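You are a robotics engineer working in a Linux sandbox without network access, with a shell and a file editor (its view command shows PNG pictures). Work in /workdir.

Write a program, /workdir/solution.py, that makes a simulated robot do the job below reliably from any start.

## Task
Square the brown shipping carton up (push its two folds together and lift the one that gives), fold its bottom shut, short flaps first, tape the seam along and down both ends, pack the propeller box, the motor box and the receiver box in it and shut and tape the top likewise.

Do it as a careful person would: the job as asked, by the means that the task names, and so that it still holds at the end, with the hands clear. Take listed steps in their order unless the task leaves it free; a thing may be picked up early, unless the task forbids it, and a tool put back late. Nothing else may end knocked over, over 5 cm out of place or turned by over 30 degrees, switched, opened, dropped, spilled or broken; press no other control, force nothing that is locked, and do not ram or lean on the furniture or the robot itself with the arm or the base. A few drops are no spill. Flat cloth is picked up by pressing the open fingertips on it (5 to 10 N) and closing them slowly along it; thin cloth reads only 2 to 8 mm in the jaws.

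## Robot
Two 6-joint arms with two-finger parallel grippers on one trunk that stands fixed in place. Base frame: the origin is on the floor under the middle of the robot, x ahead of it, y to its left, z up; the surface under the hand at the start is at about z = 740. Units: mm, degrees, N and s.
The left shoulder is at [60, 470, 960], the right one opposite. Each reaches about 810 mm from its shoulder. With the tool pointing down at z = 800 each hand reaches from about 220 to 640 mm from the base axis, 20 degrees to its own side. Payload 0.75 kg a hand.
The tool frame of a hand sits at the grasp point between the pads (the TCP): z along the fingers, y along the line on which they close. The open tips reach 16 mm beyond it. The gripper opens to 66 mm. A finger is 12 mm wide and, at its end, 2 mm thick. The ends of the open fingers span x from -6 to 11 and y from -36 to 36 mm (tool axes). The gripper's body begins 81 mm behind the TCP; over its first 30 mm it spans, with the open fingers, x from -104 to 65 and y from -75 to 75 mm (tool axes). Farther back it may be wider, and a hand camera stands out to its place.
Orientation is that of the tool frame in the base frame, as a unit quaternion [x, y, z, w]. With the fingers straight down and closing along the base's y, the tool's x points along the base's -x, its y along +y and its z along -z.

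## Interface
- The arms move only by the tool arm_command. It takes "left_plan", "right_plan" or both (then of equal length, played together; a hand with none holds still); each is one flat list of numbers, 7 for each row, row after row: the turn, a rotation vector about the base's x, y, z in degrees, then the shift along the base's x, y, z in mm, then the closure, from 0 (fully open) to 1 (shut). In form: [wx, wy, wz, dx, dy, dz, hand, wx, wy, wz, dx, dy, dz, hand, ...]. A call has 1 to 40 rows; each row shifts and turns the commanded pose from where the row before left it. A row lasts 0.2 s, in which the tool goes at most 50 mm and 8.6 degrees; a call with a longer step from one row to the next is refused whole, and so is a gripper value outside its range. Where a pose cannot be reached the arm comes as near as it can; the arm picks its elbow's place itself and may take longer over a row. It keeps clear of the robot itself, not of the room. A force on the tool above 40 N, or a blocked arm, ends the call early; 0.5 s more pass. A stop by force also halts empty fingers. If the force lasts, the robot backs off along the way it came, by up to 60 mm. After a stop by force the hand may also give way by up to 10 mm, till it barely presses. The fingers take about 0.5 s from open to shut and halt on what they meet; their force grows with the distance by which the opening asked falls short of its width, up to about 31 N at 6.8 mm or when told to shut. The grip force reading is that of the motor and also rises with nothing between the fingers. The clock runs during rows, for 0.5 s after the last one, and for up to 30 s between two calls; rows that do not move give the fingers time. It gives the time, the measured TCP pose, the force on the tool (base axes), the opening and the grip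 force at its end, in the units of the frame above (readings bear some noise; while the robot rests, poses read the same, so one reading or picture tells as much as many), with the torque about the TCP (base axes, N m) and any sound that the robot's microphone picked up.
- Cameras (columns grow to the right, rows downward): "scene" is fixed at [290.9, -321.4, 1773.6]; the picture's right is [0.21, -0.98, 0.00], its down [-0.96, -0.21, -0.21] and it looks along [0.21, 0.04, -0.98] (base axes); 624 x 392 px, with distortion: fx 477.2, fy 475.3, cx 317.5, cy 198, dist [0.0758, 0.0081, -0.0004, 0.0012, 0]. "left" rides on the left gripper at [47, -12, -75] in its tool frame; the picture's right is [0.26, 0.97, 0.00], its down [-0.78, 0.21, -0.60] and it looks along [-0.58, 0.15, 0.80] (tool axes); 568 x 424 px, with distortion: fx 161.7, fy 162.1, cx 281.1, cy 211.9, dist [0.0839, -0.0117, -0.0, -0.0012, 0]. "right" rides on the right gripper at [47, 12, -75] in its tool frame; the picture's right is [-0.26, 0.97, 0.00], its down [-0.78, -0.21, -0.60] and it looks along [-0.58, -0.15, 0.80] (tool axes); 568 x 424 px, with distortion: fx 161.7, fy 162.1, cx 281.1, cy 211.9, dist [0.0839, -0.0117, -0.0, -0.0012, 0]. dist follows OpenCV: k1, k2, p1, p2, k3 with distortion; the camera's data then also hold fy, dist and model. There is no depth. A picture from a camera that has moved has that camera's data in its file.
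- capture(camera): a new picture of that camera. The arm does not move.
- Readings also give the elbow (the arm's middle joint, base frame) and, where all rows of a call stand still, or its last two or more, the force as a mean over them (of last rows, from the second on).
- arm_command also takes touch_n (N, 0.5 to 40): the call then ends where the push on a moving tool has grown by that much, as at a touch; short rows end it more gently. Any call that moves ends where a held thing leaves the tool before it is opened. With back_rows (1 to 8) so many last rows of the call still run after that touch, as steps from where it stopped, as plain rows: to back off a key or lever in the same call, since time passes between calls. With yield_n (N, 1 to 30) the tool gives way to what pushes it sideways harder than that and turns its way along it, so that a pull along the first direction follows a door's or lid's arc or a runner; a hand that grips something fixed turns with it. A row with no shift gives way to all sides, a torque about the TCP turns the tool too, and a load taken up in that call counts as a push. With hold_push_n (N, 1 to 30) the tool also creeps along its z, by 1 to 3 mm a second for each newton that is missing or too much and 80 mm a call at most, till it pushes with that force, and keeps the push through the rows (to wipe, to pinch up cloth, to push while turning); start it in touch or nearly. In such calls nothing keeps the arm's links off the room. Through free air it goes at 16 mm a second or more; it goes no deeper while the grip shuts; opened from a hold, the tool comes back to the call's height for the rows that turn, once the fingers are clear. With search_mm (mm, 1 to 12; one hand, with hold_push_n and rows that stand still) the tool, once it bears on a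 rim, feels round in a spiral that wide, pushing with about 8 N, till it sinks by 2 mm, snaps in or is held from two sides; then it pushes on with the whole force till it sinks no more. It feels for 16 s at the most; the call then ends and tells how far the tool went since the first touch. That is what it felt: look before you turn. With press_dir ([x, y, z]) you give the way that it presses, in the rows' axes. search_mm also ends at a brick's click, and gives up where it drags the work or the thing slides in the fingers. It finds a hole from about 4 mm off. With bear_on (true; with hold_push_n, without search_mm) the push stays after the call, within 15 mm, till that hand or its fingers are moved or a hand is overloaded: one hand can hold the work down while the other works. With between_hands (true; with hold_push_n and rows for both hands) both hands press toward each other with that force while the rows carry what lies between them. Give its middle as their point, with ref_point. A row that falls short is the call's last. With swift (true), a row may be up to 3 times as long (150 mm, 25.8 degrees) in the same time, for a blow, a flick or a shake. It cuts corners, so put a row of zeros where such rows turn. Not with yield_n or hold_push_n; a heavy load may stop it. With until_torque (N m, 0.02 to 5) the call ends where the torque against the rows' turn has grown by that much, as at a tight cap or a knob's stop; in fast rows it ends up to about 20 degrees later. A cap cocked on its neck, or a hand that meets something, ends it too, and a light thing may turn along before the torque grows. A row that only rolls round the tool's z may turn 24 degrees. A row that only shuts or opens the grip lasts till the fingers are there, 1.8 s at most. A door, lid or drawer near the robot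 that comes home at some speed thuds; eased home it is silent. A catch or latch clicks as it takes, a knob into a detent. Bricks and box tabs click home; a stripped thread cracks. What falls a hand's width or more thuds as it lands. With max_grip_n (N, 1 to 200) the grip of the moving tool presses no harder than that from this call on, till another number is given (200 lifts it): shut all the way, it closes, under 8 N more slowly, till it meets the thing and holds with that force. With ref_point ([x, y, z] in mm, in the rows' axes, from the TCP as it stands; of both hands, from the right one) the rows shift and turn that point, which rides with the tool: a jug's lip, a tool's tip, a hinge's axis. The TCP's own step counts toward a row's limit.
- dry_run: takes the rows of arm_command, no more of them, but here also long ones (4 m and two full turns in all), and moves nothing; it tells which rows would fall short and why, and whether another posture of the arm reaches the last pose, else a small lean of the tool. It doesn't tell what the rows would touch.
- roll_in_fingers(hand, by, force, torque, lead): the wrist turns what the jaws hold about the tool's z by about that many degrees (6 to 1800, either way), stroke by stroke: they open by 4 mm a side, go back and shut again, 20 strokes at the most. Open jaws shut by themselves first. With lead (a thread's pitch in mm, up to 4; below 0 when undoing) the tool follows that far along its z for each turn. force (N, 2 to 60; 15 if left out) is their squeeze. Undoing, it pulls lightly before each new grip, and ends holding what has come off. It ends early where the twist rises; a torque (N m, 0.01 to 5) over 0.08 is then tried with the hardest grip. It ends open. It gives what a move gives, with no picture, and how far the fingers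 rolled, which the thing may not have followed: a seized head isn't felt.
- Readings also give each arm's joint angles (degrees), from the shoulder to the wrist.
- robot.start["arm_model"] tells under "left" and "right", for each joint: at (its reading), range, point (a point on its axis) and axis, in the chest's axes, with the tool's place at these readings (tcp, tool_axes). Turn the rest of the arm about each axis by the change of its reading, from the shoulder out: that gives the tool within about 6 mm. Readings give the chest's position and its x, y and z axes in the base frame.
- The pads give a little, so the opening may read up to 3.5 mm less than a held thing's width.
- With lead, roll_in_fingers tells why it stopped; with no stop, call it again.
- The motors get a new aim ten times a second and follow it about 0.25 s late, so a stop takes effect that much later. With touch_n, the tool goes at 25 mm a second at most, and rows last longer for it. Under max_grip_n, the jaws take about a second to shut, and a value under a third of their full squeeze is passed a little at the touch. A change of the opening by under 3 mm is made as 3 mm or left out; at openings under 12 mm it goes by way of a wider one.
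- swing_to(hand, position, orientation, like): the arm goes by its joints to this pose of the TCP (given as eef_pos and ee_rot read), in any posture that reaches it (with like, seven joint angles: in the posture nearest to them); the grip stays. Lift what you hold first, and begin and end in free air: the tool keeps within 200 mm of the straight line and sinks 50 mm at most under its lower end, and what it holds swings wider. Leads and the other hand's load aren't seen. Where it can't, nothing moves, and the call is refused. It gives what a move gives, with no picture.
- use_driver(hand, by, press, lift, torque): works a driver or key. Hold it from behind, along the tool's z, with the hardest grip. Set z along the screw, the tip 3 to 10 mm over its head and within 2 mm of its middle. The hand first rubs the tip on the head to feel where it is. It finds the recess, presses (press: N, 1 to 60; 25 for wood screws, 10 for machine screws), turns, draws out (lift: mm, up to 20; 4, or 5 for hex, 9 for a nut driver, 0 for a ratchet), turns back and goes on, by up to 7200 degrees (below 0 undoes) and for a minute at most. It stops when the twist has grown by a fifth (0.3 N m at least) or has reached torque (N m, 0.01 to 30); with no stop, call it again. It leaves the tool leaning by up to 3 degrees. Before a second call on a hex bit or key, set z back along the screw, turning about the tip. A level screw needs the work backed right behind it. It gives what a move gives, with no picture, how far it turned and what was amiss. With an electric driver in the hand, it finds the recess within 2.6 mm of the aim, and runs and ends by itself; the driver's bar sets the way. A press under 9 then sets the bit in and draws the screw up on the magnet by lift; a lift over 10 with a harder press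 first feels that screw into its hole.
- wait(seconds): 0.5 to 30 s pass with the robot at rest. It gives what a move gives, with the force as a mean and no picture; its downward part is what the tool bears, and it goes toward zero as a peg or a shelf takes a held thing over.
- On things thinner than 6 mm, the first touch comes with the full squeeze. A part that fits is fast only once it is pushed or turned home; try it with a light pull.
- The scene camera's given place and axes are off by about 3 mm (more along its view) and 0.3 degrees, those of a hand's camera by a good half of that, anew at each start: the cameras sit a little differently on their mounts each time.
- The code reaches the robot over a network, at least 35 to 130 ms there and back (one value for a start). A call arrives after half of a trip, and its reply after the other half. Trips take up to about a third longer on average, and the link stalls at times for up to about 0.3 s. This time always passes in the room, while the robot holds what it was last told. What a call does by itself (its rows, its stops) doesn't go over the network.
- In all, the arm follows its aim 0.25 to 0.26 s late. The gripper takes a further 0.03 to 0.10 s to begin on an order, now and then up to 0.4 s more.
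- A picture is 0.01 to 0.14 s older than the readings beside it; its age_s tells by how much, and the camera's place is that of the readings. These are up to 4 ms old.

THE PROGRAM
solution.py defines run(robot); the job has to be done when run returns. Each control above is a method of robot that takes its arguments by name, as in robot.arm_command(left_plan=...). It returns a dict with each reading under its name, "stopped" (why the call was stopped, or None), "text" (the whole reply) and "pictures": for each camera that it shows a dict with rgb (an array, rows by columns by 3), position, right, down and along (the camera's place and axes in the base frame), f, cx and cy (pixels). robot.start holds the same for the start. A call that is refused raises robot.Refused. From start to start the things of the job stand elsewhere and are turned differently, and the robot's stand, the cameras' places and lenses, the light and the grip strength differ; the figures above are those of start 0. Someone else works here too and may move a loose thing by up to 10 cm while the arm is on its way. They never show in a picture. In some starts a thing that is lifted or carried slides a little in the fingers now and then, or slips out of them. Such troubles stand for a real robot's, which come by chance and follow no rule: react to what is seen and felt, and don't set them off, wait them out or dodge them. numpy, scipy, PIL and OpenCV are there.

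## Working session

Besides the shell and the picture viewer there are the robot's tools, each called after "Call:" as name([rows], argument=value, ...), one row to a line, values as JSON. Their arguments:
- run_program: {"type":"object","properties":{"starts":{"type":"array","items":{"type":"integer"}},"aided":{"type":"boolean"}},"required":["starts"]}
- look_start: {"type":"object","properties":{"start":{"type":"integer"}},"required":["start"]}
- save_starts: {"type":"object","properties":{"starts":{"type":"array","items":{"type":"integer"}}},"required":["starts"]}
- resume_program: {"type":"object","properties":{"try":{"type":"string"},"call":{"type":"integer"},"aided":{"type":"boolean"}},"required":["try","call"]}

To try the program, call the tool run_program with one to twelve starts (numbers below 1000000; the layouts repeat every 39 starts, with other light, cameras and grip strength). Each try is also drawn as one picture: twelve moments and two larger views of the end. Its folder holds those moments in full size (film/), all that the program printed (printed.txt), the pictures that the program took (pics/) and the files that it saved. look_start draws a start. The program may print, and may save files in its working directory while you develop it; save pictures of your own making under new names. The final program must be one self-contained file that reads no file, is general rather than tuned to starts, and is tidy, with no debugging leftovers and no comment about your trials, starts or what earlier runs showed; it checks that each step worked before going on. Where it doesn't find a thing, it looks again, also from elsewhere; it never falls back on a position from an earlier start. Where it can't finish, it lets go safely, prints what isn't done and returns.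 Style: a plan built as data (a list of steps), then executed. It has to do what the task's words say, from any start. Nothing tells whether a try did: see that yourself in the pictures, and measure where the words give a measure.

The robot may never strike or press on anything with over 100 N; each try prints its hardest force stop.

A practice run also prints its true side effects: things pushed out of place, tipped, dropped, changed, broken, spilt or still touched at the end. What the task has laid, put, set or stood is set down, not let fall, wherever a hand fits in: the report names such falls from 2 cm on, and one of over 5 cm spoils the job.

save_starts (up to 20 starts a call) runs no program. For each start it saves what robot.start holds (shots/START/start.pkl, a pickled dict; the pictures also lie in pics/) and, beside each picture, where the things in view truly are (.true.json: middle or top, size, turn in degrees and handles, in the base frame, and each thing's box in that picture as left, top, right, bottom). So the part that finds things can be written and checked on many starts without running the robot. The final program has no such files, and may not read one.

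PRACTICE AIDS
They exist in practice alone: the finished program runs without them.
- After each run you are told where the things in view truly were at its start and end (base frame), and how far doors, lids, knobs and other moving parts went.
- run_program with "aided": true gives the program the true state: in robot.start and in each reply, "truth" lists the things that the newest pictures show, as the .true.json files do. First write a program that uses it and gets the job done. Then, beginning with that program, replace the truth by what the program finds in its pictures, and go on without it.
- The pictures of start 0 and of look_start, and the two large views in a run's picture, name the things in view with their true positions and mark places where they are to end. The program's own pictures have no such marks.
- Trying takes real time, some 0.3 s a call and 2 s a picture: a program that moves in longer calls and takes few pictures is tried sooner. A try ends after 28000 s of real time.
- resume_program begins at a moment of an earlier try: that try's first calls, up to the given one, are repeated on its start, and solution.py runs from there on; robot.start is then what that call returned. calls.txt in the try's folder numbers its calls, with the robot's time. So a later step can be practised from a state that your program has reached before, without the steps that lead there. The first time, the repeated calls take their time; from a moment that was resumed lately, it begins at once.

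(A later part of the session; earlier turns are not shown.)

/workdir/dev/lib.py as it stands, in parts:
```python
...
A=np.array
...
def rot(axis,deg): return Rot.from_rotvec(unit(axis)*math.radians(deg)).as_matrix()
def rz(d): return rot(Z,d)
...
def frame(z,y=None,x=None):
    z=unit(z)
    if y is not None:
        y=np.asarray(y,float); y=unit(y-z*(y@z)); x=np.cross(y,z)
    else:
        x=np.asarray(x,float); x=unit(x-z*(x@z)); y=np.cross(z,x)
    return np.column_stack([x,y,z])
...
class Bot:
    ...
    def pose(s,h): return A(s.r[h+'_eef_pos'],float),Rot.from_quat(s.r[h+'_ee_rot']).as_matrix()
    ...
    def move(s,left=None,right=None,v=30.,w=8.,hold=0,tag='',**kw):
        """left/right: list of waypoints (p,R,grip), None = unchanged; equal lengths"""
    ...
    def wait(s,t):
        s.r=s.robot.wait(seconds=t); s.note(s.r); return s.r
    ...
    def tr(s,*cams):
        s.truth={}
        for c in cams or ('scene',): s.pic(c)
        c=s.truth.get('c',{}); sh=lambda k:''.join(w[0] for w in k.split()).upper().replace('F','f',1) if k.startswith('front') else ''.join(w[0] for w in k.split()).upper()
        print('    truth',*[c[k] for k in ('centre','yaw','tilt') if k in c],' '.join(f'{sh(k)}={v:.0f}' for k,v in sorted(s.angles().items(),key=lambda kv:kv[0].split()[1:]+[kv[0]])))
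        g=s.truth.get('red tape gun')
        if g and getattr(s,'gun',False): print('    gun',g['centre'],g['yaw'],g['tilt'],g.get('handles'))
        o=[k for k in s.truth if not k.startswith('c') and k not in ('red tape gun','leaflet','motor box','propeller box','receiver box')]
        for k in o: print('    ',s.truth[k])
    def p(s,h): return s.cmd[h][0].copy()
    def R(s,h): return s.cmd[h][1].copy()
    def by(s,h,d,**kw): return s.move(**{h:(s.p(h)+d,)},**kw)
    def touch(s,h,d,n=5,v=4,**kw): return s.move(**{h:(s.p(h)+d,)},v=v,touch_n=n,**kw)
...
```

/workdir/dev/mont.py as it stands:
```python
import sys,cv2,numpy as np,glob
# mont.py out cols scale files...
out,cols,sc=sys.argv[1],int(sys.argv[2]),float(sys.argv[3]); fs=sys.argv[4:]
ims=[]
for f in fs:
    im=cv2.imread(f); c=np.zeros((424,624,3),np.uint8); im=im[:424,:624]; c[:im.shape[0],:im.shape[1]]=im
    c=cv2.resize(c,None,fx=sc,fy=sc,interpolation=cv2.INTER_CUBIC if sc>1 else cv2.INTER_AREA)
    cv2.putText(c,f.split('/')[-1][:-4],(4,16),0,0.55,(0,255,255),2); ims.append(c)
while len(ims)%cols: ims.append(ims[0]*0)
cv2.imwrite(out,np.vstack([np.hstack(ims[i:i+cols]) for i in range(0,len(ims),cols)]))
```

```bash
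cd /workdir; cat >> dev/lib.py <<'EOF'
import sys, builtins
def quiet():
    sys.stdout=open('log.txt','w',buffering=1)
EOF
cat > dev/L <<'EOF'
#!/bin/bash
# print the newest log
d=$(ls -d /workdir/runs/* | tail -1); echo $d; cut -c1-${W:-170} $d/log.txt | ${@:-cat}; tail -5 $d/printed.txt
EOF
chmod +x dev/L
cat > solution.py <<'EOF'
import sys; sys.path.insert(0,'/workdir/dev')
from lib import *
def run(robot):
    quiet(); b=Bot(robot)
    RL=frame([0.1,-0.3,-0.93],y=[1,0,0]); RR=frame([0.0,0.34,-0.94],y=[-1,0,0])
    b.move(left=([460,40,880],RL,0.9),right=([415,-415,880],RR,0.9),tag=None)
    b.move(left=([460,38,775],),right=([415,-415,775],),tag=None)
    b.touch('left',[0,0,-30]); b.touch('right',[0,0,-30]); 
    b.move(left=(b.p('left')+[0,0,2],),right=(b.p('right')+[0,0,2],),tag=None)
    b.move(left=(b.p('left')+[0,-12,0],),right=(b.p('right')+[0,6,0],),v=5); b.tr('scene','left','right')
    b.touch('right',[0,30,0],n=6,v=3); b.tr()
    b.by('right',[0,4,0],v=2); b.tr()
    b.by('right',[0,4,20],v=3); b.tr('scene','right')
    y0=b.truth['c']['centre'][1]-120 if 'c' in b.truth else -225
    for a in (20,35,50,70,90,100):
        c,s=math.cos(math.radians(a)),math.sin(math.radians(a))
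        tip=A([425,y0-160*c,743+160*s]); R=rot(X,min(a,60)*0.7)@RR
        b.move(right=(tip-14*R[:,2],R),v=8,tag=str(a)); b.tr()
    b.move(right=(b.cmd['right'][0]+[0,-100,30],),v=20); b.tr()
    b.wait(3); b.tr()
EOF
```

```text
(no output)
```

Call:
run_program(starts=[3], aided=true)

```text
start 3: the program ran to its end; ended at 35 s after 32 calls; force stops 0; side effects: none; picture: runs/008_start3/film.png
truly, at the start (base frame, mm): brown shipping carton middle [435.0, -105.0, 742.0], turned -90.0 degrees; propeller box middle [366.0, 231.0, 757.0], turned 173.0 degrees; brown shipping carton inside top [390.0, -105.0, 828.0], turned -90.0 degrees; motor box middle [383.0, 107.0, 760.0], turned 136.0 degrees; receiver box middle [547.0, 195.0, 755.0], turned 80.0 degrees; brown shipping carton back bottom flap middle [341.0, -275.0, 752.0], turned to 0.0 degrees (shut 90.0, open 0.0); brown shipping carton back wall middle [435.0, -275.0, 752.0], turned to 178.0 degrees (shut 90.0, open 0.0); brown shipping carton front bottom flap middle [341.0, -105.0, 742.0], turned to 0.0 degrees (shut 90.0, open 0.0); brown shipping carton left bottom flap middle [345.0, -70.0, 749.0], turned to 0.0 degrees (shut 90.0, open 0.0); brown shipping carton left wall middle [435.0, -70.0, 749.0], turned to 2.0 degrees (shut 90.0, open 0.0); brown shipping carton back top flap middle [529.0, -275.0, 752.0], turned to 0.0 degrees (shut 90.0, open 0.0); brown shipping carton front top flap middle [529.0, -105.0, 742.0], turned to 0.0 degrees (shut 90.0, open 0.0); brown shipping carton left top flap middle [525.0, -70.0, 749.0], turned to 0.0 degrees (shut 90.0, open 0.0); red tape gun middle [454.0, -546.0, 769.0], turned 10.0 degrees
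truly, at the end (base frame, mm): brown shipping carton middle [510.0, 10.0, 742.0], turned -98.0 degrees; propeller box middle [366.0, 231.0, 757.0], turned 173.0 degrees; brown shipping carton inside top [466.0, 16.0, 829.0], turned -98.0 degrees; motor box middle [405.0, 171.0, 760.0], turned 172.0 degrees; receiver box middle [547.0, 196.0, 755.0], turned 80.0 degrees; brown shipping carton left wall middle [515.0, 45.0, 749.0], turned to 2.0 degrees (shut 90.0, open 0.0); brown shipping carton left top flap middle [604.0, 32.0, 748.0], turned to 0.2 degrees (shut 90.0, open 0.0); brown shipping carton left bottom flap middle [426.0, 57.0, 748.0], turned to 0.2 degrees (shut 90.0, open 0.0); brown shipping carton front top flap middle [603.0, -3.0, 742.0], turned to -0.0 degrees (shut 90.0, open 0.0); brown shipping carton front bottom flap middle [417.0, 22.0, 742.0], turned to -0.0 degrees (shut 90.0, open 0.0); red tape gun middle [454.0, -546.0, 769.0], turned 10.0 degrees; brown shipping carton back wall middle [487.0, -159.0, 752.0], turned to 178.0 degrees (shut 90.0, open 0.0); brown shipping carton right top flap middle [571.0, -206.0, 745.0], turned to -0.1 degrees (shut 90.0, open 0.0); brown shipping carton back bottom flap middle [394.0, -146.0, 751.0], turned to 0.5 degrees (shut 90.0, open 0.0); brown shipping carton back top flap middle [580.0, -171.0, 751.0], turned to 0.4 degrees (shut 90.0, open 0.0); leaflet middle [814.0, -190.0, 873.0], turned -90.0 degrees
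truly, parts that move: brown shipping carton back bottom flap turns from 90 (shut) to 0 (open) degrees: 0 at the start, 0 to 0.5 on the way, 0.5 at the end; brown shipping carton back wall turns from 90 (shut) to 0 (open) degrees: 178 at the start, 178 to 178 on the way, 178 at the end; brown shipping carton front bottom flap turns from 90 (shut) to 0 (open) degrees: 0 at the start, 0 to 0 on the way, -0 at the end; brown shipping carton left bottom flap turns from 90 (shut) to 0 (open) degrees: 0 at the start, 0 to 0.2 on the way, 0.2 at the end; brown shipping carton left wall turns from 90 (shut) to 0 (open) degrees: 2 at the start, 2 to 2 on the way, 2 at the end; brown shipping carton back top flap turns from 90 (shut) to 0 (open) degrees: 0 at the start, 0 to 0.4 on the way, 0.4 at the end; brown shipping carton front top flap turns from 90 (shut) to 0 (open) degrees: 0 at the start, 0 to 0 on the way, -0 at the end; brown shipping carton left top flap turns from 90 (shut) to 0 (open) degrees: 0 at the start, 0 to 0.2 on the way, 0.2 at the end
```

```bash
cd /workdir; dev/L
```

```text
/workdir/runs/008_start3
[6.8]  stopped in row 8 (left hand): th 
    l p[458.8  38.9 753.9] e[-1.2  0.9  0. ] er[-0.   1.2 -0.3] F[ 1.6 -0.6  1.4] T[-90 -20  60] w6.8 g0.6
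[9.3]  stopped in row 8 (right hand): t 
    r p[ 415.5 -413.5  757.5] e[0.5 1.5 0. ] er[1.1 0.7 0.4] F[-1.7  0.   2.1] T[ -90 -230  -90] w7.2 g0.0
[11.2]   
    l p[458.6  27.3 759.7] e[-1.4  1.3  3.8] er[-0.5  1.  -0.2] F[-9.6 10.8  2.3] T[-130  -90   60] w6.7 g0.0
    r p[ 415.  -412.7  757.8] e[ 0.  -3.7 -1.7] er[ 0.9  0.9 -0.1] F[ 4.4 -1.4 -3.1] T[ 80 100  10] w7.2 g0.1
    truth [435.0, -105.0, 742.0] -90.0 0 BBF=0 fBF=0 LBF=0 RBF=-0 BTF=0 fTF=0 LTF=0 BW=178 LW=2 RW=2
[13.9]   
    r p[ 414.6 -388.   758. ] e[-0.4 -9.  -1.5] er[ 0.6  1.2 -0.4] F[ 0.3 -5.7  0.3] T[ 50 250 110] w7.0 g0.0
    truth [437.0, -91.0, 742.0] -91.0 0 BBF=0 fBF=0 LBF=0 RBF=-0 BTF=0 fTF=0 LTF=0 BW=178 LW=2 RW=2
[15.0]   
    r p[ 414.9 -387.7  758. ] e[ -0.1 -12.7  -1.5] er[ 0.6  1.2 -0.9] F[ 1.2 -7.   1.9] T[-50 270 110] w6.8 g0.0
    truth [438.0, -90.0, 742.0] -91.0 0 BBF=0 fBF=0 LBF=0 RBF=-0 BTF=0 fTF=0 LTF=0 BW=178 LW=2 RW=2
[17.0]   
    r p[ 413.7 -382.1  772.2] e[ -1.3 -11.1  -7.3] er[ 0.2  1.6 -0.9] F[ 3.5 -5.  -7.1] T[-100 -210 -100] w7.2 g0.2
    truth [440.0, -86.0, 746.0] -92.0 2 BBF=0 fBF=0 LBF=0 RBF=-0 BTF=0 fTF=0 LTF=0 RTF=-0 BW=178 LW=2 RW=2
[18.8] 20  
    r p[ 422.5 -376.2  801.4] e[ -2.5 -12.   -7.9] er[-0.3  1.7 -0.5] F[-2.6 -6.3 -5. ] T[-320 -160   80] w7.4 g0.3
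    truth [447.0, -80.0, 756.0] -91.0 7 BBF=0 fBF=0 LBF=0 RBF=-0 BTF=0 fTF=0 LTF=0 RTF=-0 BW=178 LW=2 RW=2
[20.4] 35  
    r p[ 426.9 -365.1  836.5] e[  1.9 -18.2  -8.3] er[-0.4  1.5 -1.6] F[ -1.6 -11.6  -3.1] T[-320 -100   70] w7.4 g0.8
    truth [453.0, -72.0, 767.0] -92.0 12 BBF=0 fBF=0 LBF=0 RBF=-0 BTF=0 fTF=0 LTF=0 RTF=-0 BW=178 LW=2 RW=2
[22.1] 50  
    r p[ 432.  -343.4  868. ] e[  7.  -23.1  -5.6] er[-0.4  0.9 -2.6] F[ -2.3 -14.3  -0.6] T[-220  -40   70] w7.4 g0.5
    truth [460.0, -61.0, 778.0] -92.0 18 BBF=0 fBF=0 LBF=0 RBF=-0 BTF=0 fTF=0 LTF=0 RTF=-0 BW=178 LW=2 RW=2
   STOP stopped in row 7 (right hand): the arm was blocked (hand on something outside); the commanded pose is now the measured one
[24.5] 70 stopped in row 7 (right hand): t 
    r p[ 447.4 -325.1  897.4] e[0. 0. 0.] er[0. 0. 0.] F[-1.9 -0.9  0.4] T[170  20  20] w7.2 g0.1
    truth [470.0, -50.0, 787.0] -91.0 22 BBF=0 fBF=0 LBF=0 RBF=-0 BTF=0 fTF=0 LTF=0 RTF=-0 BW=178 LW=2 RW=2
[27.9] 90  
    r p[ 445.  -260.7  906.7] e[ 20.  -42.4  -2.9] er[-0.4  0.4 -5.6] F[ -5.5 -22.2   4.6] T[240 120 440] w7.8 g1.9
    truth [500.0, 5.0, 790.0] -98.0 24 BBF=0 fBF=0 LBF=0 RBF=-0 BTF=0 fTF=0 LTF=0 RTF=-0 BW=178 LW=2 RW=2
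   STOP stopped in row 4 (right hand): the arm was blocked (hand on something outside); the commanded pose is now the measured one
[29.7] 100 stopped in row 4 (right hand): t 
    r p[ 453.7 -243.9  910.7] e[0. 0. 0.] er[0. 0. 0.] F[-2.  -1.3  0.5] T[160  60 -10] w7.4 g0.5
    truth [510.0, 21.0, 791.0] -98.0 24 BBF=0 fBF=0 LBF=0 RBF=-0 BTF=0 fTF=0 LTF=0 RTF=-0 BW=178 LW=2 RW=2
[31.5]   
    r p[ 452.1 -341.7  934.1] e[-1.6  2.2 -6.6] er[ 0.4  1.1 -0.1] F[ 0.3  0.9 -5.7] T[-100  -80 -200] w7.2 g0.0
    truth [510.0, 10.0, 742.0] -98.0 0 BBF=0 fBF=-0 LBF=0 RBF=-0 fTF=-0 LTF=0 RTF=-0 BW=178 LW=2 RW=2
    truth [510.0, 10.0, 742.0] -98.0 0 BBF=0 fBF=-0 LBF=0 RBF=-0 fTF=-0 LTF=0 RTF=-0 BW=178 LW=2 RW=2
```

```bash
cd /workdir; P=runs/008_start3/pics; ls $P | grep png | tr '\n' ' '; python3 - <<'EOF'
import glob,subprocess
fs=sorted(glob.glob('/workdir/runs/008_start3/pics/*.png'))[3:]
sel=[f for f in fs if 'scene' not in f]+[f for f in fs if 'scene' in f][4:10:2]
subprocess.run(['python3','dev/mont.py','v/a.png','3','0.8']+sel)
EOF
```

```text
000_left.png 000_right.png 000_scene.png 008_scene.png 009_left.png 010_right.png 012_scene.png 014_scene.png 016_scene.png 017_right.png 019_scene.png 021_scene.png 023_scene.png 025_scene.png 027_scene.png 029_scene.png 031_scene.png 033_scene.png 
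```

View /workdir/v/a.png

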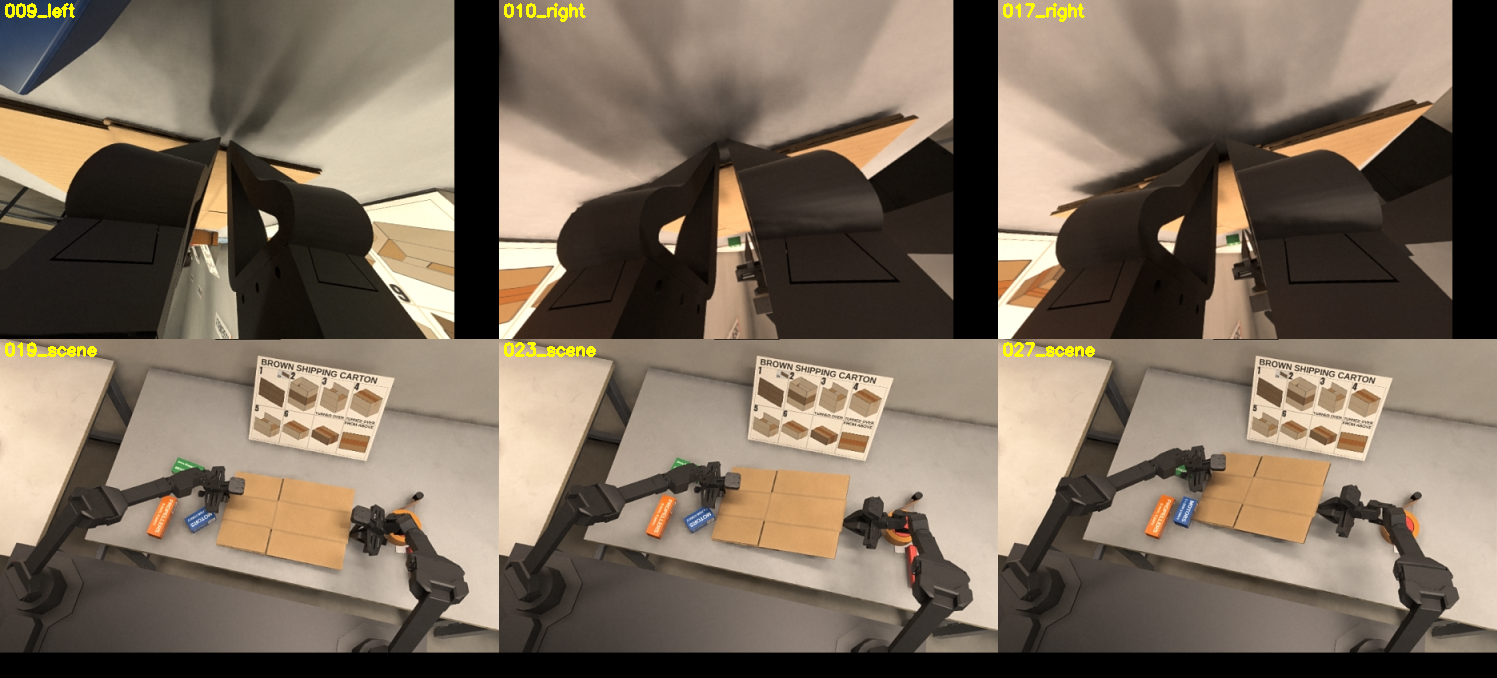

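```bash
cd /workdir; sed -i "s/{sh(k)}={v:.0f}/{sh(k)}={v:.1f}/" dev/lib.py
cat > solution.py <<'EOF'
import sys; sys.path.insert(0,'/workdir/dev')
from lib import *
def run(robot):
    quiet(); b=Bot(robot)
    RL=frame([0.1,-0.3,-0.93],y=[1,0,0]); RR=frame([0.0,0.1,-0.94],y=[-1,0,0])
    b.move(left=([460,40,880],RL,0.9),right=([435,-415,880],RR,0.9),tag=None)
    b.move(left=([460,36,775],),right=([435,-412,775],),tag=None)
    b.touch('left',[0,0,-30]); b.touch('right',[0,0,-30]); 
    b.move(left=(b.p('left')+[0,0,1],),right=(b.p('right')+[0,0,3],),tag=None)
    b.move(left=(b.p('left')+[0,-12,0],),right=(b.p('right')+[0,12,0],),v=5); b.tr('scene','left','right')
    for i in range(6):
        b.move(left=(b.p('left')+[-5,-7,-1],),right=(b.p('right')+[0,7,0],),v=2,hold=3); b.tr()
    b.tr('left','right')
    for i in range(3):
        b.move(left=(None,),right=(b.p('right')+[0,0,10],),v=2,hold=3); b.tr()
EOF
```

```text
(no output)
```

Call:
run_program(starts=[3], aided=true)

```text
start 3: the program ran to its end; ended at 32 s after 29 calls; force stops 0; side effects: spares carton back is still touched; spares carton left is still touched; picture: runs/009_start3/film.png
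truly, at the start (base frame, mm): brown shipping carton middle [435.0, -105.0, 742.0], turned -90.0 degrees; propeller box middle [366.0, 231.0, 757.0], turned 173.0 degrees; brown shipping carton inside top [390.0, -105.0, 828.0], turned -90.0 degrees; motor box middle [383.0, 107.0, 760.0], turned 136.0 degrees; receiver box middle [547.0, 195.0, 755.0], turned 80.0 degrees; brown shipping carton back bottom flap middle [341.0, -275.0, 752.0], turned to 0.0 degrees (shut 90.0, open 0.0); brown shipping carton back wall middle [435.0, -275.0, 752.0], turned to 178.0 degrees (shut 90.0, open 0.0); brown shipping carton front bottom flap middle [341.0, -105.0, 742.0], turned to 0.0 degrees (shut 90.0, open 0.0); brown shipping carton left bottom flap middle [345.0, -70.0, 749.0], turned to 0.0 degrees (shut 90.0, open 0.0); brown shipping carton left wall middle [435.0, -70.0, 749.0], turned to 2.0 degrees (shut 90.0, open 0.0); brown shipping carton back top flap middle [529.0, -275.0, 752.0], turned to 0.0 degrees (shut 90.0, open 0.0); brown shipping carton front top flap middle [529.0, -105.0, 742.0], turned to 0.0 degrees (shut 90.0, open 0.0); brown shipping carton left top flap middle [525.0, -70.0, 749.0], turned to 0.0 degrees (shut 90.0, open 0.0); red tape gun middle [454.0, -546.0, 769.0], turned 10.0 degrees
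truly, at the end (base frame, mm): brown shipping carton middle [445.0, -104.0, 748.0], turned -92.0 degrees; propeller box middle [366.0, 231.0, 757.0], turned 173.0 degrees; brown shipping carton inside top [401.0, -98.0, 835.0], turned -92.0 degrees; motor box middle [383.0, 107.0, 760.0], turned 136.0 degrees; receiver box middle [547.0, 195.0, 755.0], turned 80.0 degrees; brown shipping carton right wall middle [440.0, -309.0, 762.0], turned to 2.0 degrees (shut 90.0, open 0.0); brown shipping carton left wall middle [447.0, -69.0, 753.0], turned to 2.0 degrees (shut 90.0, open 0.0); brown shipping carton left top flap middle [536.0, -71.0, 753.0], turned to 0.0 degrees (shut 90.0, open 0.0); brown shipping carton right bottom flap middle [350.0, -306.0, 762.0], turned to -0.0 degrees (shut 90.0, open 0.0); brown shipping carton back wall middle [441.0, -273.0, 767.0], turned to 178.0 degrees (shut 90.0, open 0.0); brown shipping carton front top flap middle [539.0, -107.0, 748.0], turned to 0.1 degrees (shut 90.0, open 0.0); brown shipping carton left bottom flap middle [357.0, -66.0, 753.0], turned to 0.0 degrees (shut 90.0, open 0.0); red tape gun middle [454.0, -546.0, 769.0], turned 10.0 degrees; brown shipping carton back bottom flap middle [347.0, -271.0, 767.0], turned to 0.0 degrees (shut 90.0, open 0.0); brown shipping carton back top flap middle [534.0, -276.0, 767.0], turned to 0.0 degrees (shut 90.0, open 0.0); brown shipping carton front bottom flap middle [352.0, -102.0, 748.0], turned to -0.0 degrees (shut 90.0, open 0.0)
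truly, parts that move: brown shipping carton back bottom flap turns from 90 (shut) to 0 (open) degrees: 0 at the start, 0 to 0 on the way, 0 at the end; brown shipping carton back wall turns from 90 (shut) to 0 (open) degrees: 178 at the start, 178 to 178 on the way, 178 at the end; brown shipping carton front bottom flap turns from 90 (shut) to 0 (open) degrees: 0 at the start, 0 to 0 on the way, -0 at the end; brown shipping carton left bottom flap turns from 90 (shut) to 0 (open) degrees: 0 at the start, 0 to 0 on the way, 0 at the end; brown shipping carton left wall turns from 90 (shut) to 0 (open) degrees: 2 at the start, 2 to 2 on the way, 2 at the end; brown shipping carton back top flap turns from 90 (shut) to 0 (open) degrees: 0 at the start, 0 to 0 on the way, 0 at the end; brown shipping carton front top flap turns from 90 (shut) to 0 (open) degrees: 0 at the start, 0 to 0.1 on the way, 0.1 at the end; brown shipping carton left top flap turns from 90 (shut) to 0 (open) degrees: 0 at the start, 0 to 0 on the way, 0 at the end
```

```bash
cd /workdir; dev/L | sed 's/BBF.*BW/BW/'
```

```text
/workdir/runs/009_start3
[7.0]  stopped in row 8 (left hand): th 
    l p[460.2  38.  753.9] e[0.2 2.  0. ] er[-0.1  1.2  0. ] F[ 1.2 -0.7  2.2] T[-110  -80   50] w6.8 g0.7
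[9.4]  stopped in row 8 (right hand): t 
    r p[ 435.3 -412.2  756.4] e[ 0.3 -0.2  0. ] er[ 0.6  0.8 -0.1] F[4.6 1.  2.6] T[-140  -90   20] w6.8 g0.2
[11.3]   
    l p[460.4  26.3 758.2] e[0.4 2.3 3.3] er[-0.6  1.2 -0.1] F[-9.1  8.9  3.1] T[-140 -120   60] w6.7 g0.0
    r p[ 431.9 -402.8  756.8] e[-3.1 -2.8 -2.6] er[ 0.5  1.6 -0.2] F[-2.7 -1.3 -1.5] T[  40 -290  -30] w7.2 g0.1
    truth [435.0, -105.0, 742.0] -90.0 0 BW=178.0 LW=2.0 RW=2.0
[13.7]   
    l p[457.7  22.1 757.2] e[2.7 5.1 3.3] er[-0.5  1.2  0.1] F[-9.7 11.1  4. ] T[-130  -40   40] w6.7 g0.2
    r p[ 431.5 -399.1  756.8] e[-3.5 -6.1 -2.6] er[ 0.5  1.6 -0.4] F[-4.3 -2.2 -2. ] T[  50 -250  -60] w7.2 g0.0
    truth [436.0, -103.0, 742.0] -90.0 0 BW=178.0 LW=2.0 RW=2.0
[15.9]   
    l p[460.8  21.4 757.5] e[10.8 11.4  4.6] er[-0.3  1.   1. ] F[-11.1  15.5   6.8] T[-190 -120   40] w6.7 g0.1
    r p[ 432.  -398.9  757. ] e[ -3.  -12.9  -2.4] er[ 0.2  1.6 -1.1] F[-5.9 -5.8 -0.9] T[  40 -260  -20] w7.2 g0.0
    truth [438.0, -103.0, 742.0] -90.0 0 BW=178.0 LW=2.0 RW=2.0
[18.1]   
    l p[462.5  21.1 757.6] e[17.5 18.1  5.7] er[-0.1  1.   1.4] F[-11.   18.7   8.6] T[-170 -110   20] w6.8 g0.4
    r p[ 433.  -399.   757.7] e[ -2.  -20.   -1.7] er[ 0.   1.6 -1.7] F[-6.4 -9.4 -0.4] T[  50 -270  -40] w7.2 g0.1
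    truth [439.0, -103.0, 742.0] -90.0 0 BW=178.0 LW=2.0 RW=2.0
[20.4]   
    l p[465.   20.8 757.5] e[25.  24.8  6.6] er[0.1 0.8 2.2] F[-10.9  20.4   8.9] T[-130  -20   40] w6.7 g0.6
    r p[ 434.3 -399.2  758.4] e[ -0.7 -27.2  -1. ] er[-0.2  1.7 -2.2] F[ -7.5 -12.4   0.4] T[  20 -280  -10] w7.2 g0.1
    truth [441.0, -103.0, 742.0] -91.0 0 BW=178.0 LW=2.0 RW=2.0
[22.6]   
    l p[467.3  20.1 757.6] e[32.3 31.1  7.7] er[0.2 0.6 2.9] F[-11.3  24.3  12.8] T[-60  40   0] w6.7 g0.2
    r p[ 435.9 -399.8  758.7] e[  0.9 -34.8  -0.7] er[-0.3  1.4 -2.7] F[ -8.9 -15.8   1.8] T[ -30 -250  -30] w7.2 g0.1
    truth [443.0, -104.0, 742.0] -91.0 0 BW=178.0 LW=2.0 RW=2.0
[24.8]   
    l p[470.4  19.4 757.4] e[40.4 37.4  8.5] er[0.3 0.4 3.6] F[-12.2  28.3  15. ] T[-100  -20    0] w6.7 g0.1
    r p[ 437.5 -400.1  758.9] e[  2.5 -42.1  -0.5] er[-0.6  1.4 -3.3] F[ -9.5 -19.7   2. ] T[  20 -260  -10] w7.2 g0.1
    truth [446.0, -105.0, 742.0] -91.0 0 BW=178.0 LW=2.0 RW=2.0
    truth [446.0, -105.0, 742.0] -91.0 0 BW=178.0 LW=2.0 RW=2.0
[27.2]   
    l p[470.9  19.2 757.5] e[40.9 37.2  8.6] er[0.3 0.4 3.6] F[-9.1 25.  14.1] T[ 20  60 -30] w6.5 g0.1
    r p[ 433.8 -399.8  759.7] e[ -1.2 -41.8  -9.7] er[-0.7  2.6 -3.4] F[ -2.5 -17.6  -6.8] T[   0 -230   10] w7.2 g0.0
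    truth [445.0, -104.0, 743.0] -92.0 0 BW=178.0 LW=2.0 RW=2.0
[29.4]   
    l p[471.3  19.5 757.5] e[41.3 37.5  8.6] er[0.3 0.3 3.6] F[-7.6 23.6 13.4] T[ 80 110  10] w6.5 g0.0
    r p[ 433.7 -399.4  768.6] e[ -1.3 -41.4 -10.8] er[-0.9  2.8 -3.3] F[ -1.1 -17.4  -7.4] T[  10 -240  -10] w7.2 g0.0
    truth [445.0, -104.0, 745.0] -92.0 2 BW=178.0 LW=2.0 RW=2.0
[31.6]   
    l p[471.6  19.5 757.5] e[41.6 37.5  8.6] er[0.2 0.4 3.7] F[-6.9 22.4 13.1] T[ 60 130  10] w6.3 g0.0
    r p[ 433.5 -398.6  778.5] e[ -1.5 -40.6 -10.9] er[-0.9  2.8 -3.3] F[ -2.1 -16.9  -6.9] T[  60 -250  -40] w7.2 g0.1
    truth [445.0, -104.0, 748.0] -92.0 3 BW=178.0 LW=2.0 RW=2.0
```

```bash
cd /workdir; cat > solution.py <<'EOF'
import sys; sys.path.insert(0,'/workdir/dev')
from lib import *
def run(robot):
    quiet(); b=Bot(robot)
    u=rz(-88)@X; n=np.cross(Z,u); c=A([369,26,0.])
    RL=frame(u*0.57-Z*0.82,x=[-1,0,0]); RR=frame(-u*0.57-Z*0.82,x=[-1,0,0])
    L=c-120*u; Rf=c+290*u
    b.move(left=(L-u*25+Z*880,RL,1),right=(Rf+u*25+Z*880,RR,1),tag=None)
    b.move(left=(L-u*25+Z*772,),right=(Rf+u*25+Z*772,),tag=None)
    b.touch('left',[0,0,-30]); b.touch('right',[0,0,-30]); 
    zl=b.p('left')[2]; zr=b.p('right')[2]
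    for dz in (8,11,6):
        b.move(left=(L-u*25+Z*(zl+0),),right=(Rf+u*25+Z*(zr+dz+6),),tag=None)
        b.move(left=(L-u*10+Z*(zl-1),),right=(Rf+u*10+Z*(zr+dz),),v=4); b.tr('scene','left','right')
        for i in range(2):
            b.move(left=(b.p('left')+u*20,),right=(b.p('right')-u*20,),v=3,hold=3); b.tr()
        b.by('right',[0,0,20],v=3); b.tr('scene','left','right')
        if b.truth['c left wall']['now']>4: break
        b.by('right',[0,0,-20],v=6,tag=None)
EOF
```

```text
(no output)
```

Call:
run_program(starts=[20], aided=true)

```text
start 20: the program ran to its end; ended at 41 s after 46 calls; force stops 0; side effects: none; picture: runs/010_start20/film.png
truly, at the start (base frame, mm): brown shipping carton middle [369.0, 26.0, 742.0], turned -88.0 degrees; propeller box middle [461.0, 244.0, 757.0], turned 28.0 degrees; brown shipping carton inside top [325.0, 25.0, 828.0], turned -88.0 degrees; motor box middle [336.0, 242.0, 760.0], turned 80.0 degrees; receiver box middle [619.0, 235.0, 755.0], turned -159.0 degrees; brown shipping carton back wall middle [376.0, -143.0, 752.0], turned to 178.0 degrees (shut 90.0, open 0.0); brown shipping carton back bottom flap middle [282.0, -147.0, 752.0], turned to 0.0 degrees (shut 90.0, open 0.0); brown shipping carton left wall middle [368.0, 62.0, 749.0], turned to 2.0 degrees (shut 90.0, open 0.0); brown shipping carton front bottom flap middle [276.0, 23.0, 742.0], turned to 0.0 degrees (shut 90.0, open 0.0); brown shipping carton left bottom flap middle [278.0, 58.0, 749.0], turned to 0.0 degrees (shut 90.0, open 0.0); brown shipping carton back top flap middle [470.0, -140.0, 752.0], turned to 0.0 degrees (shut 90.0, open 0.0); brown shipping carton front top flap middle [463.0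, 30.0, 742.0], turned to 0.0 degrees (shut 90.0, open 0.0); brown shipping carton left top flap middle [458.0, 65.0, 749.0], turned to 0.0 degrees (shut 90.0, open 0.0); leaflet middle [751.0, -116.0, 873.0], turned -73.0 degrees
truly, at the end (base frame, mm): brown shipping carton middle [369.0, 26.0, 742.0], turned -88.0 degrees; propeller box middle [461.0, 244.0, 757.0], turned 28.0 degrees; brown shipping carton inside top [325.0, 25.0, 828.0], turned -88.0 degrees; motor box middle [335.0, 250.0, 760.0], turned 80.0 degrees; receiver box middle [619.0, 235.0, 755.0], turned -159.0 degrees; brown shipping carton left wall middle [368.0, 62.0, 749.0], turned to 2.0 degrees (shut 90.0, open 0.0); brown shipping carton right wall middle [377.0, -179.0, 745.0], turned to 2.0 degrees (shut 90.0, open 0.0); brown shipping carton back wall middle [376.0, -143.0, 752.0], turned to 178.0 degrees (shut 90.0, open 0.0); brown shipping carton left top flap middle [458.0, 65.0, 749.0], turned to 0.0 degrees (shut 90.0, open 0.0); brown shipping carton left bottom flap middle [278.0, 58.0, 749.0], turned to 0.0 degrees (shut 90.0, open 0.0); brown shipping carton right bottom flap middle [288.0, -182.0, 745.0], turned to -0.0 degrees (shut 90.0, open 0.0); brown shipping carton front top flap middle [463.0, 30.0, 742.0], turned to 0.0 degrees (shut 90.0, open 0.0); brown shipping carton back top flap middle [470.0, -140.0, 752.0], turned to 0.0 degrees (shut 90.0, open 0.0); brown shipping carton front bottom flap middle [276.0, 23.0, 742.0], turned to 0.0 degrees (shut 90.0, open 0.0); brown shipping carton back bottom flap middle [282.0, -147.0, 752.0], turned to 0.0 degrees (shut 90.0, open 0.0); red tape gun middle [485.0, -478.0, 769.0], turned -15.0 degrees
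truly, parts that move: brown shipping carton back wall turns from 90 (shut) to 0 (open) degrees: 178 at the start, 178 to 178 on the way, 178 at the end; brown shipping carton back bottom flap turns from 90 (shut) to 0 (open) degrees: 0 at the start, 0 to 0 on the way, 0 at the end; brown shipping carton left wall turns from 90 (shut) to 0 (open) degrees: 2 at the start, 2 to 2 on the way, 2 at the end; brown shipping carton front bottom flap turns from 90 (shut) to 0 (open) degrees: 0 at the start, 0 to 0 on the way, 0 at the end; brown shipping carton left bottom flap turns from 90 (shut) to 0 (open) degrees: 0 at the start, 0 to 0 on the way, 0 at the end; brown shipping carton back top flap turns from 90 (shut) to 0 (open) degrees: 0 at the start, 0 to 0 on the way, 0 at the end; brown shipping carton front top flap turns from 90 (shut) to 0 (open) degrees: 0 at the start, 0 to 0 on the way, 0 at the end; brown shipping carton left top flap turns from 90 (shut) to 0 (open) degrees: 0 at the start, 0 to 0 on the way, 0 at the end
```

```bash
cd /workdir; dev/L | sed 's/BBF.*BW/BW/'
```

```text
/workdir/runs/010_start20
[5.2]  stopped in row 4 (left hand): th 
    l p[365.9 165.9 776.2] e[ 2. -5.  0.] er[-0.8  0.2  1.1] F[ 1.3 -1.7  0.4] T[ 210 -110  170] w0.0 g25.0
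[6.6]  stopped in row 4 (right hand): t 
    r p[ 378.3 -290.1  772.4] e[-1.7 -1.3  0. ] er[ 1.   0.2 -0.8] F[ 1.3  1.2 -6.2] T[-150 -190 -160] w0.0 g25.2
[8.9]   
    l p[364.9 151.9 776.9] e[ 0.4 -4.   1.7] er[-0.9  0.2  0.9] F[-4.8  4.2  3.1] T[-140  190  -80] w0.0 g25.1
    r p[ 376.6 -275.1  785.3] e[-2.9 -1.3  4.9] er[ 1.1 -0.3 -0.5] F[-5.2 -2.6  3.5] T[ 90 160 180] w0.0 g25.3
    truth [369.0, 26.0, 742.0] -88.0 0 BW=178.0 LW=2.0 RW=2.0
[11.6]   
    l p[366.1 131.6 777.1] e[ 0.9 -4.3  1.9] er[-0.9  0.4  1. ] F[-4.5  3.9  2.8] T[-140  210  -30] w0.0 g25.4
    r p[ 377.  -255.1  785.8] e[-1.8 -1.3  5.4] er[ 1.1 -0.3 -0.6] F[-4.8 -2.4  4. ] T[100 140 180] w0.0 g24.8
    truth [369.0, 26.0, 742.0] -88.0 0 BW=178.0 LW=2.0 RW=2.0
[14.2]   
    l p[367.8 112.5 776.4] e[ 1.9 -3.4  1.2] er[-0.7  0.2  0.9] F[-4.7  4.3  3.2] T[-100  200  -80] w0.0 g24.8
    r p[ 376.8 -236.   785.3] e[-1.3 -2.2  4.9] er[ 1.1 -0.4 -0.5] F[-5.4 -2.7  3.7] T[130 150 180] w0.0 g25.0
    truth [369.0, 26.0, 742.0] -88.0 0 BW=178.0 LW=2.0 RW=2.0
[16.2]   
    r p[ 374.9 -236.4  797.1] e[-3.2 -2.6 -3.3] er[ 0.6  0.4 -0.8] F[ 1.5  0.2 -6.7] T[ -90 -180 -190] w0.0 g24.9
    truth [369.0, 26.0, 742.0] -88.0 0 BW=178.0 LW=2.0 RW=2.0
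[20.2]   
    l p[364.4 152.7 774.7] e[-0.1 -3.2 -0.5] er[-0.6  0.3  0.7] F[-3.2  3.8  3. ] T[ -80  160 -180] w0.0 g24.8
    r p[ 377.3 -274.7  789.3] e[-2.2 -0.9  5.9] er[ 1.1 -0.2 -0.3] F[-4.7 -3.1  3. ] T[120 130 250] w0.0 g25.3
    truth [369.0, 26.0, 742.0] -88.0 0 BW=178.0 LW=2.0 RW=2.0
[23.0]   
    l p[366.9 131.4 776.3] e[ 1.7 -4.5  1.1] er[-0.9  0.2  0.9] F[-4.9  4.   3.7] T[-120  200  -60] w0.0 g24.5
    r p[ 376.7 -254.5  788.3] e[-2.1 -0.7  4.9] er[ 1.1 -0.3 -0.5] F[-5.1 -2.3  4.1] T[ 90 140 230] w0.0 g24.7
    truth [369.0, 26.0, 742.0] -88.0 0 BW=178.0 LW=2.0 RW=2.0
[25.6]   
    l p[367.1 111.3 776.3] e[ 1.2 -4.6  1.1] er[-0.7  0.2  0.9] F[-5.1  4.6  3.5] T[-150  210  -70] w0.0 g24.9
    r p[ 376.3 -235.   788.7] e[-1.8 -1.2  5.3] er[ 1.  -0.4 -0.5] F[-4.8 -2.5  3.9] T[150 170 180] w0.0 g24.9
    truth [369.0, 26.0, 742.0] -88.0 0 BW=178.0 LW=2.0 RW=2.0
[27.6]   
    r p[ 374.7 -235.5  799.5] e[-3.4 -1.7 -3.9] er[ 0.5  0.7 -0.9] F[-0.2  0.3 -7.2] T[ -70 -200 -170] w0.0 g24.8
    truth [369.0, 26.0, 742.0] -88.0 0 BW=178.0 LW=2.0 RW=2.0
[31.6]   
    l p[365.1 150.8 775.6] e[ 0.6 -5.1  0.4] er[-0.8  0.4  1. ] F[-3.9  3.3  3.1] T[-130  170 -130] w0.0 g25.6
    r p[ 378.6 -274.8  784.1] e[-0.9 -1.   5.7] er[ 1.2 -0.2 -0.7] F[-4.5 -2.   4.8] T[110 170 220] w0.0 g25.0
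    truth [369.0, 26.0, 742.0] -88.0 0 BW=178.0 LW=2.0 RW=2.0
[34.3]   
    l p[365.7 130.6 777. ] e[ 0.5 -5.3  1.8] er[-0.9  0.2  0.9] F[-4.5  4.3  3.4] T[-150  230  -50] w0.0 g25.0
    r p[ 377.5 -254.5  784.1] e[-1.3 -0.7  5.7] er[ 1.1 -0.4 -0.4] F[-5.2 -2.1  3.9] T[100 180 180] w0.0 g24.7
    truth [369.0, 26.0, 742.0] -88.0 0 BW=178.0 LW=2.0 RW=2.0
[37.0]   
    l p[367.2 110.4 776.3] e[ 1.3 -5.5  1.1] er[-0.8  0.4  1. ] F[-4.6  4.5  3.4] T[-160  220  -90] w0.0 g25.0
    r p[ 377.  -234.7  783.7] e[-1.1 -0.9  5.3] er[ 1.1 -0.3 -0.5] F[-5.4 -3.   4.1] T[100 110 160] w0.0 g25.3
    truth [369.0, 26.0, 742.0] -88.0 0 BW=178.0 LW=2.0 RW=2.0
[39.0]   
    r p[ 375.  -235.4  795.2] e[-3.1 -1.6 -3.2] er[ 0.5  0.5 -0.8] F[-0.1  0.1 -6.9] T[-100 -190 -170] w0.0 g25.1
    truth [369.0, 26.0, 742.0] -88.0 0 BW=178.0 LW=2.0 RW=2.0
```

```bash
cd /workdir; cat > solution.py <<'EOF'
import sys; sys.path.insert(0,'/workdir/dev')
from lib import *
def run(robot):
    quiet(); b=Bot(robot)
    u=rz(-88)@X; n=np.cross(Z,u); c=A([369,26,0.])
    RL=frame(u*0.46-Z*0.88,x=[-1,0,0]); RR=frame(-u*0.46-Z*0.88,x=[-1,0,0])
    L=c-120*u+n*15; Rf=c+290*u+n*15
    b.move(left=(L-u*18+Z*880,RL,1),right=(Rf+u*18+Z*880,RR,1),tag=None)
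    b.move(left=(L-u*18+Z*770,),right=(Rf+u*18+Z*770,),tag=None)
    b.move(left=(L-u*18+Z*742,),right=(Rf+u*18+Z*742,),v=6)
    zl=b.pose('left')[0][2]; zr=b.pose('right')[0][2]
    for dz in (8,11,5):
        b.move(left=(L-u*18+Z*(zl-3),),right=(Rf+u*22+Z*(zr+dz+3),),v=6,tag=None)
        b.move(left=(L-u*6+Z*(zl-3),),right=(Rf+u*8+Z*(zr+dz-2),),v=4); b.tr('scene','left','right')
        b.move(left=(b.p('left')+u*36-Z*5,),right=(b.p('right')-u*40,),v=4,hold=3); b.tr()
        b.by('right',[0,0,20],v=3); b.tr('scene','left','right')
        if b.truth['c left wall']['now']>4: break
        b.by('right',[0,0,-20],v=6,tag=None)
EOF
```

```text
(no output)
```

Call:
run_program(starts=[20], aided=true)

```text
start 20: the program ran to its end; ended at 33 s after 39 calls; force stops 3, the hardest at 40 N; side effects: spares carton is still touched; picture: runs/011_start20/film.png
truly, at the start (base frame, mm): brown shipping carton middle [369.0, 26.0, 742.0], turned -88.0 degrees; propeller box middle [461.0, 244.0, 757.0], turned 28.0 degrees; brown shipping carton inside top [325.0, 25.0, 828.0], turned -88.0 degrees; motor box middle [336.0, 242.0, 760.0], turned 80.0 degrees; receiver box middle [619.0, 235.0, 755.0], turned -159.0 degrees; brown shipping carton back wall middle [376.0, -143.0, 752.0], turned to 178.0 degrees (shut 90.0, open 0.0); brown shipping carton back bottom flap middle [282.0, -147.0, 752.0], turned to 0.0 degrees (shut 90.0, open 0.0); brown shipping carton left wall middle [368.0, 62.0, 749.0], turned to 2.0 degrees (shut 90.0, open 0.0); brown shipping carton front bottom flap middle [276.0, 23.0, 742.0], turned to 0.0 degrees (shut 90.0, open 0.0); brown shipping carton left bottom flap middle [278.0, 58.0, 749.0],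 turned to 0.0 degrees (shut 90.0, open 0.0); brown shipping carton back top flap middle [470.0, -140.0, 752.0], turned to 0.0 degrees (shut 90.0, open 0.0); brown shipping carton front top flap middle [463.0, 30.0, 742.0], turned to 0.0 degrees (shut 90.0, open 0.0); brown shipping carton left top flap middle [458.0, 65.0, 749.0], turned to 0.0 degrees (shut 90.0, open 0.0); leaflet middle [751.0, -116.0, 873.0], turned -73.0 degrees
truly, at the end (base frame, mm): brown shipping carton middle [378.0, 13.0, 746.0], turned -91.0 degrees; propeller box middle [461.0, 244.0, 757.0], turned 28.0 degrees; brown shipping carton inside top [334.0, 11.0, 832.0], turned -91.0 degrees; motor box middle [334.0, 245.0, 760.0], turned 78.0 degrees; receiver box middle [619.0, 235.0, 755.0], turned -159.0 degrees; brown shipping carton left wall middle [379.0, 48.0, 754.0], turned to 2.0 degrees (shut 90.0, open 0.0); brown shipping carton back wall middle [375.0, -157.0, 750.0], turned to 178.0 degrees (shut 90.0, open 0.0); brown shipping carton back top flap middle [469.0, -158.0, 750.0], turned to 0.0 degrees (shut 90.0, open 0.0); brown shipping carton left top flap middle [469.0, 47.0, 754.0], turned to 0.0 degrees (shut 90.0, open 0.0); brown shipping carton left bottom flap middle [289.0, 50.0, 754.0], turned to 0.0 degrees (shut 90.0, open 0.0); brown shipping carton front top flap middle [472.0, 12.0, 746.0], turned to 0.0 degrees (shut 90.0, open 0.0); brown shipping carton back bottom flap middle [281.0, -155.0, 750.0], turned to 0.0 degrees (shut 90.0, open 0.0); brown shipping carton front bottom flap middle [284.0, 15.0, 746.0], turned to 0.1 degrees (shut 90.0, open 0.0); red tape gun middle [485.0, -478.0, 769.0], turned -15.0 degrees; leaflet middle [751.0, -116.0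, 873.0], turned -73.0 degrees
truly, parts that move: brown shipping carton back wall turns from 90 (shut) to 0 (open) degrees: 178 at the start, 178 to 178 on the way, 178 at the end; brown shipping carton back bottom flap turns from 90 (shut) to 0 (open) degrees: 0 at the start, 0 to 0 on the way, 0 at the end; brown shipping carton left wall turns from 90 (shut) to 0 (open) degrees: 2 at the start, 2 to 2 on the way, 2 at the end; brown shipping carton front bottom flap turns from 90 (shut) to 0 (open) degrees: 0 at the start, 0 to 0.1 on the way, 0.1 at the end; brown shipping carton left bottom flap turns from 90 (shut) to 0 (open) degrees: 0 at the start, 0 to 0 on the way, 0 at the end; brown shipping carton back top flap turns from 90 (shut) to 0 (open) degrees: 0 at the start, 0 to 0 on the way, 0 at the end; brown shipping carton front top flap turns from 90 (shut) to 0 (open) degrees: 0 at the start, 0 to 0 on the way, 0 at the end; brown shipping carton left top flap turns from 90 (shut) to 0 (open) degrees: 0 at the start, 0 to 0 on the way, 0 at the end
```

```bash
cd /workdir; dev/L | sed 's/BBF.*BW/BW/'; P=$(ls -d runs/* | tail -1)/pics; python3 dev/mont.py v/a.png 4 0.75 $(ls $P/*left.png $P/*right.png | sort | tail -n +3 | head -8)
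```

```text
/workdir/runs/011_start20
[5.5]   
    l p[382.5 164.1 755.6] e[ 3.3 -0.3 13.6] er[-0.8 -0.8  0.6] F[-5.4  8.4 24.9] T[ 350  330 -250] w0.0 g25.1
    r p[ 392.4 -281.8  752.3] e[-2.3 -0.5 10.3] er[ 1.1 -0.  -0.4] F[-2.  -1.1  6.9] T[ 20 220 200] w0.0 g25.0
[8.2]   
    l p[382.2 161.2 755.2] e[2.6 8.8 2.6] er[ 0.3 -0.2  1.2] F[-4.2  5.   3.1] T[-60  40  20] w0.0 g24.7
    r p[ 388.1 -273.6  764.2] e[-6.3 -2.3  5.9] er[ 0.8  0.5 -0.1] F[-3.7 -1.9  2.5] T[100 180 190] w0.0 g25.2
    truth [369.0, 26.0, 742.0] -88.0 0 BW=178.0 LW=2.0 RW=2.0
   STOP stopped in row 10 (left hand): the force on the tool passed its limit at 40 N (the readings are from after the stop); the commanded pose is now the measured one
[10.8]  stopped in row 10 (left hand): t 
    l p[392.2 139.5 756. ] e[0. 0. 0.] er[0. 0. 0.] F[ 2.5 -1.9 -0.9] T[  10 -220  100] w0.0 g0.0
    r p[ 389.2 -241.3  765.5] e[0. 0. 0.] er[0. 0. 0.] F[ 5.1  2.2 -1.7] T[-30  10  10] w0.0 g25.6
    truth [373.0, -1.0, 742.0] -90.0 0 BW=178.0 LW=2.0 RW=2.0
[12.8]   
    r p[ 386.6 -243.2  778.8] e[-2.6 -1.9 -6.7] er[-0.4  0.8 -0. ] F[ 2.3  1.8 -6.9] T[ -50 -200 -190] w0.0 g24.8
    truth [374.0, -2.0, 742.0] -90.0 0 BW=178.0 LW=2.0 RW=2.0
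[17.8]   
    l p[380.3 158.2 755.3] e[0.7 5.8 2.7] er[0.1 0.2 0.4] F[-6.5  8.4  8.8] T[-50 200 -60] w0.1 g0.6
    r p[ 391.8 -274.3  764.2] e[-2.6 -3.   2.9] er[ 0.1 -0.  -0. ] F[-5.1 -2.9  3.4] T[ 80 200 180] w0.0 g24.8
    truth [374.0, -1.0, 743.0] -90.0 1 BW=178.0 LW=2.0 RW=2.0
   STOP stopped in row 8 (left hand): the force on the tool passed its limit at 40 N (the readings are from after the stop); the commanded pose is now the measured one
[20.0]  stopped in row 8 (left hand): th 
    l p[386.  141.5 755.2] e[0. 0. 0.] er[0. 0. 0.] F[ 0.6 -1.9 -0.8] T[ 100 -260   50] w0.0 g0.1
    r p[ 392.3 -250.8  764.8] e[0. 0. 0.] er[0. 0. 0.] F[ 3.9  2.4 -1.3] T[-20 -40 -80] w0.0 g25.0
    truth [373.0, 5.0, 743.0] -90.0 1 BW=178.0 LW=2.0 RW=2.0
[22.0]   
    r p[ 391.4 -253.   778.6] e[-0.9 -2.2 -6.2] er[-0.4  0.5 -0.1] F[ 5.3  2.3 -6.5] T[ -30 -210 -180] w0.0 g24.5
    truth [373.0, 5.0, 742.0] -90.0 0 BW=178.0 LW=2.0 RW=2.0
[26.6]   
    l p[379.  153.5 756. ] e[-0.6  1.1  3.4] er[-0.2  0.1  0.1] F[-3.6  4.4  4. ] T[-150  200  -40] w0.0 g0.1
    r p[ 395.  -277.3  760.3] e[ 0.6 -6.   5. ] er[ 0.2 -0.4 -0.3] F[-5.2 -5.4 10. ] T[ 80 250 190] w0.0 g24.8
    truth [374.0, 6.0, 746.0] -90.0 2 BW=178.0 LW=2.0 RW=2.0
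   STOP stopped in row 10 (left hand): the force on the tool passed its limit at 40 N (the readings are from after the stop); the commanded pose is now the measured one
[29.2]  stopped in row 10 (left hand): t 
    l p[389.1 139.6 754.6] e[0. 0. 0.] er[0. 0. 0.] F[-0.1 -0.3  0.9] T[  70 -230   70] w0.0 g0.0
    r p[ 401.  -250.2  760.9] e[0. 0. 0.] er[0. 0. 0.] F[2.8 1.3 1.5] T[ -70  -80 -110] w0.0 g25.3
    truth [378.0, 14.0, 746.0] -91.0 2 BW=178.0 LW=2.0 RW=2.0
[31.2]   
    r p[ 400.4 -252.6  774.8] e[-0.6 -2.4 -6.1] er[-0.4  0.4 -0. ] F[ 6.5  2.  -7.4] T[ -50 -170 -160] w0.0 g24.8
    truth [378.0, 13.0, 746.0] -91.0 2 BW=178.0 LW=2.0 RW=2.0
```

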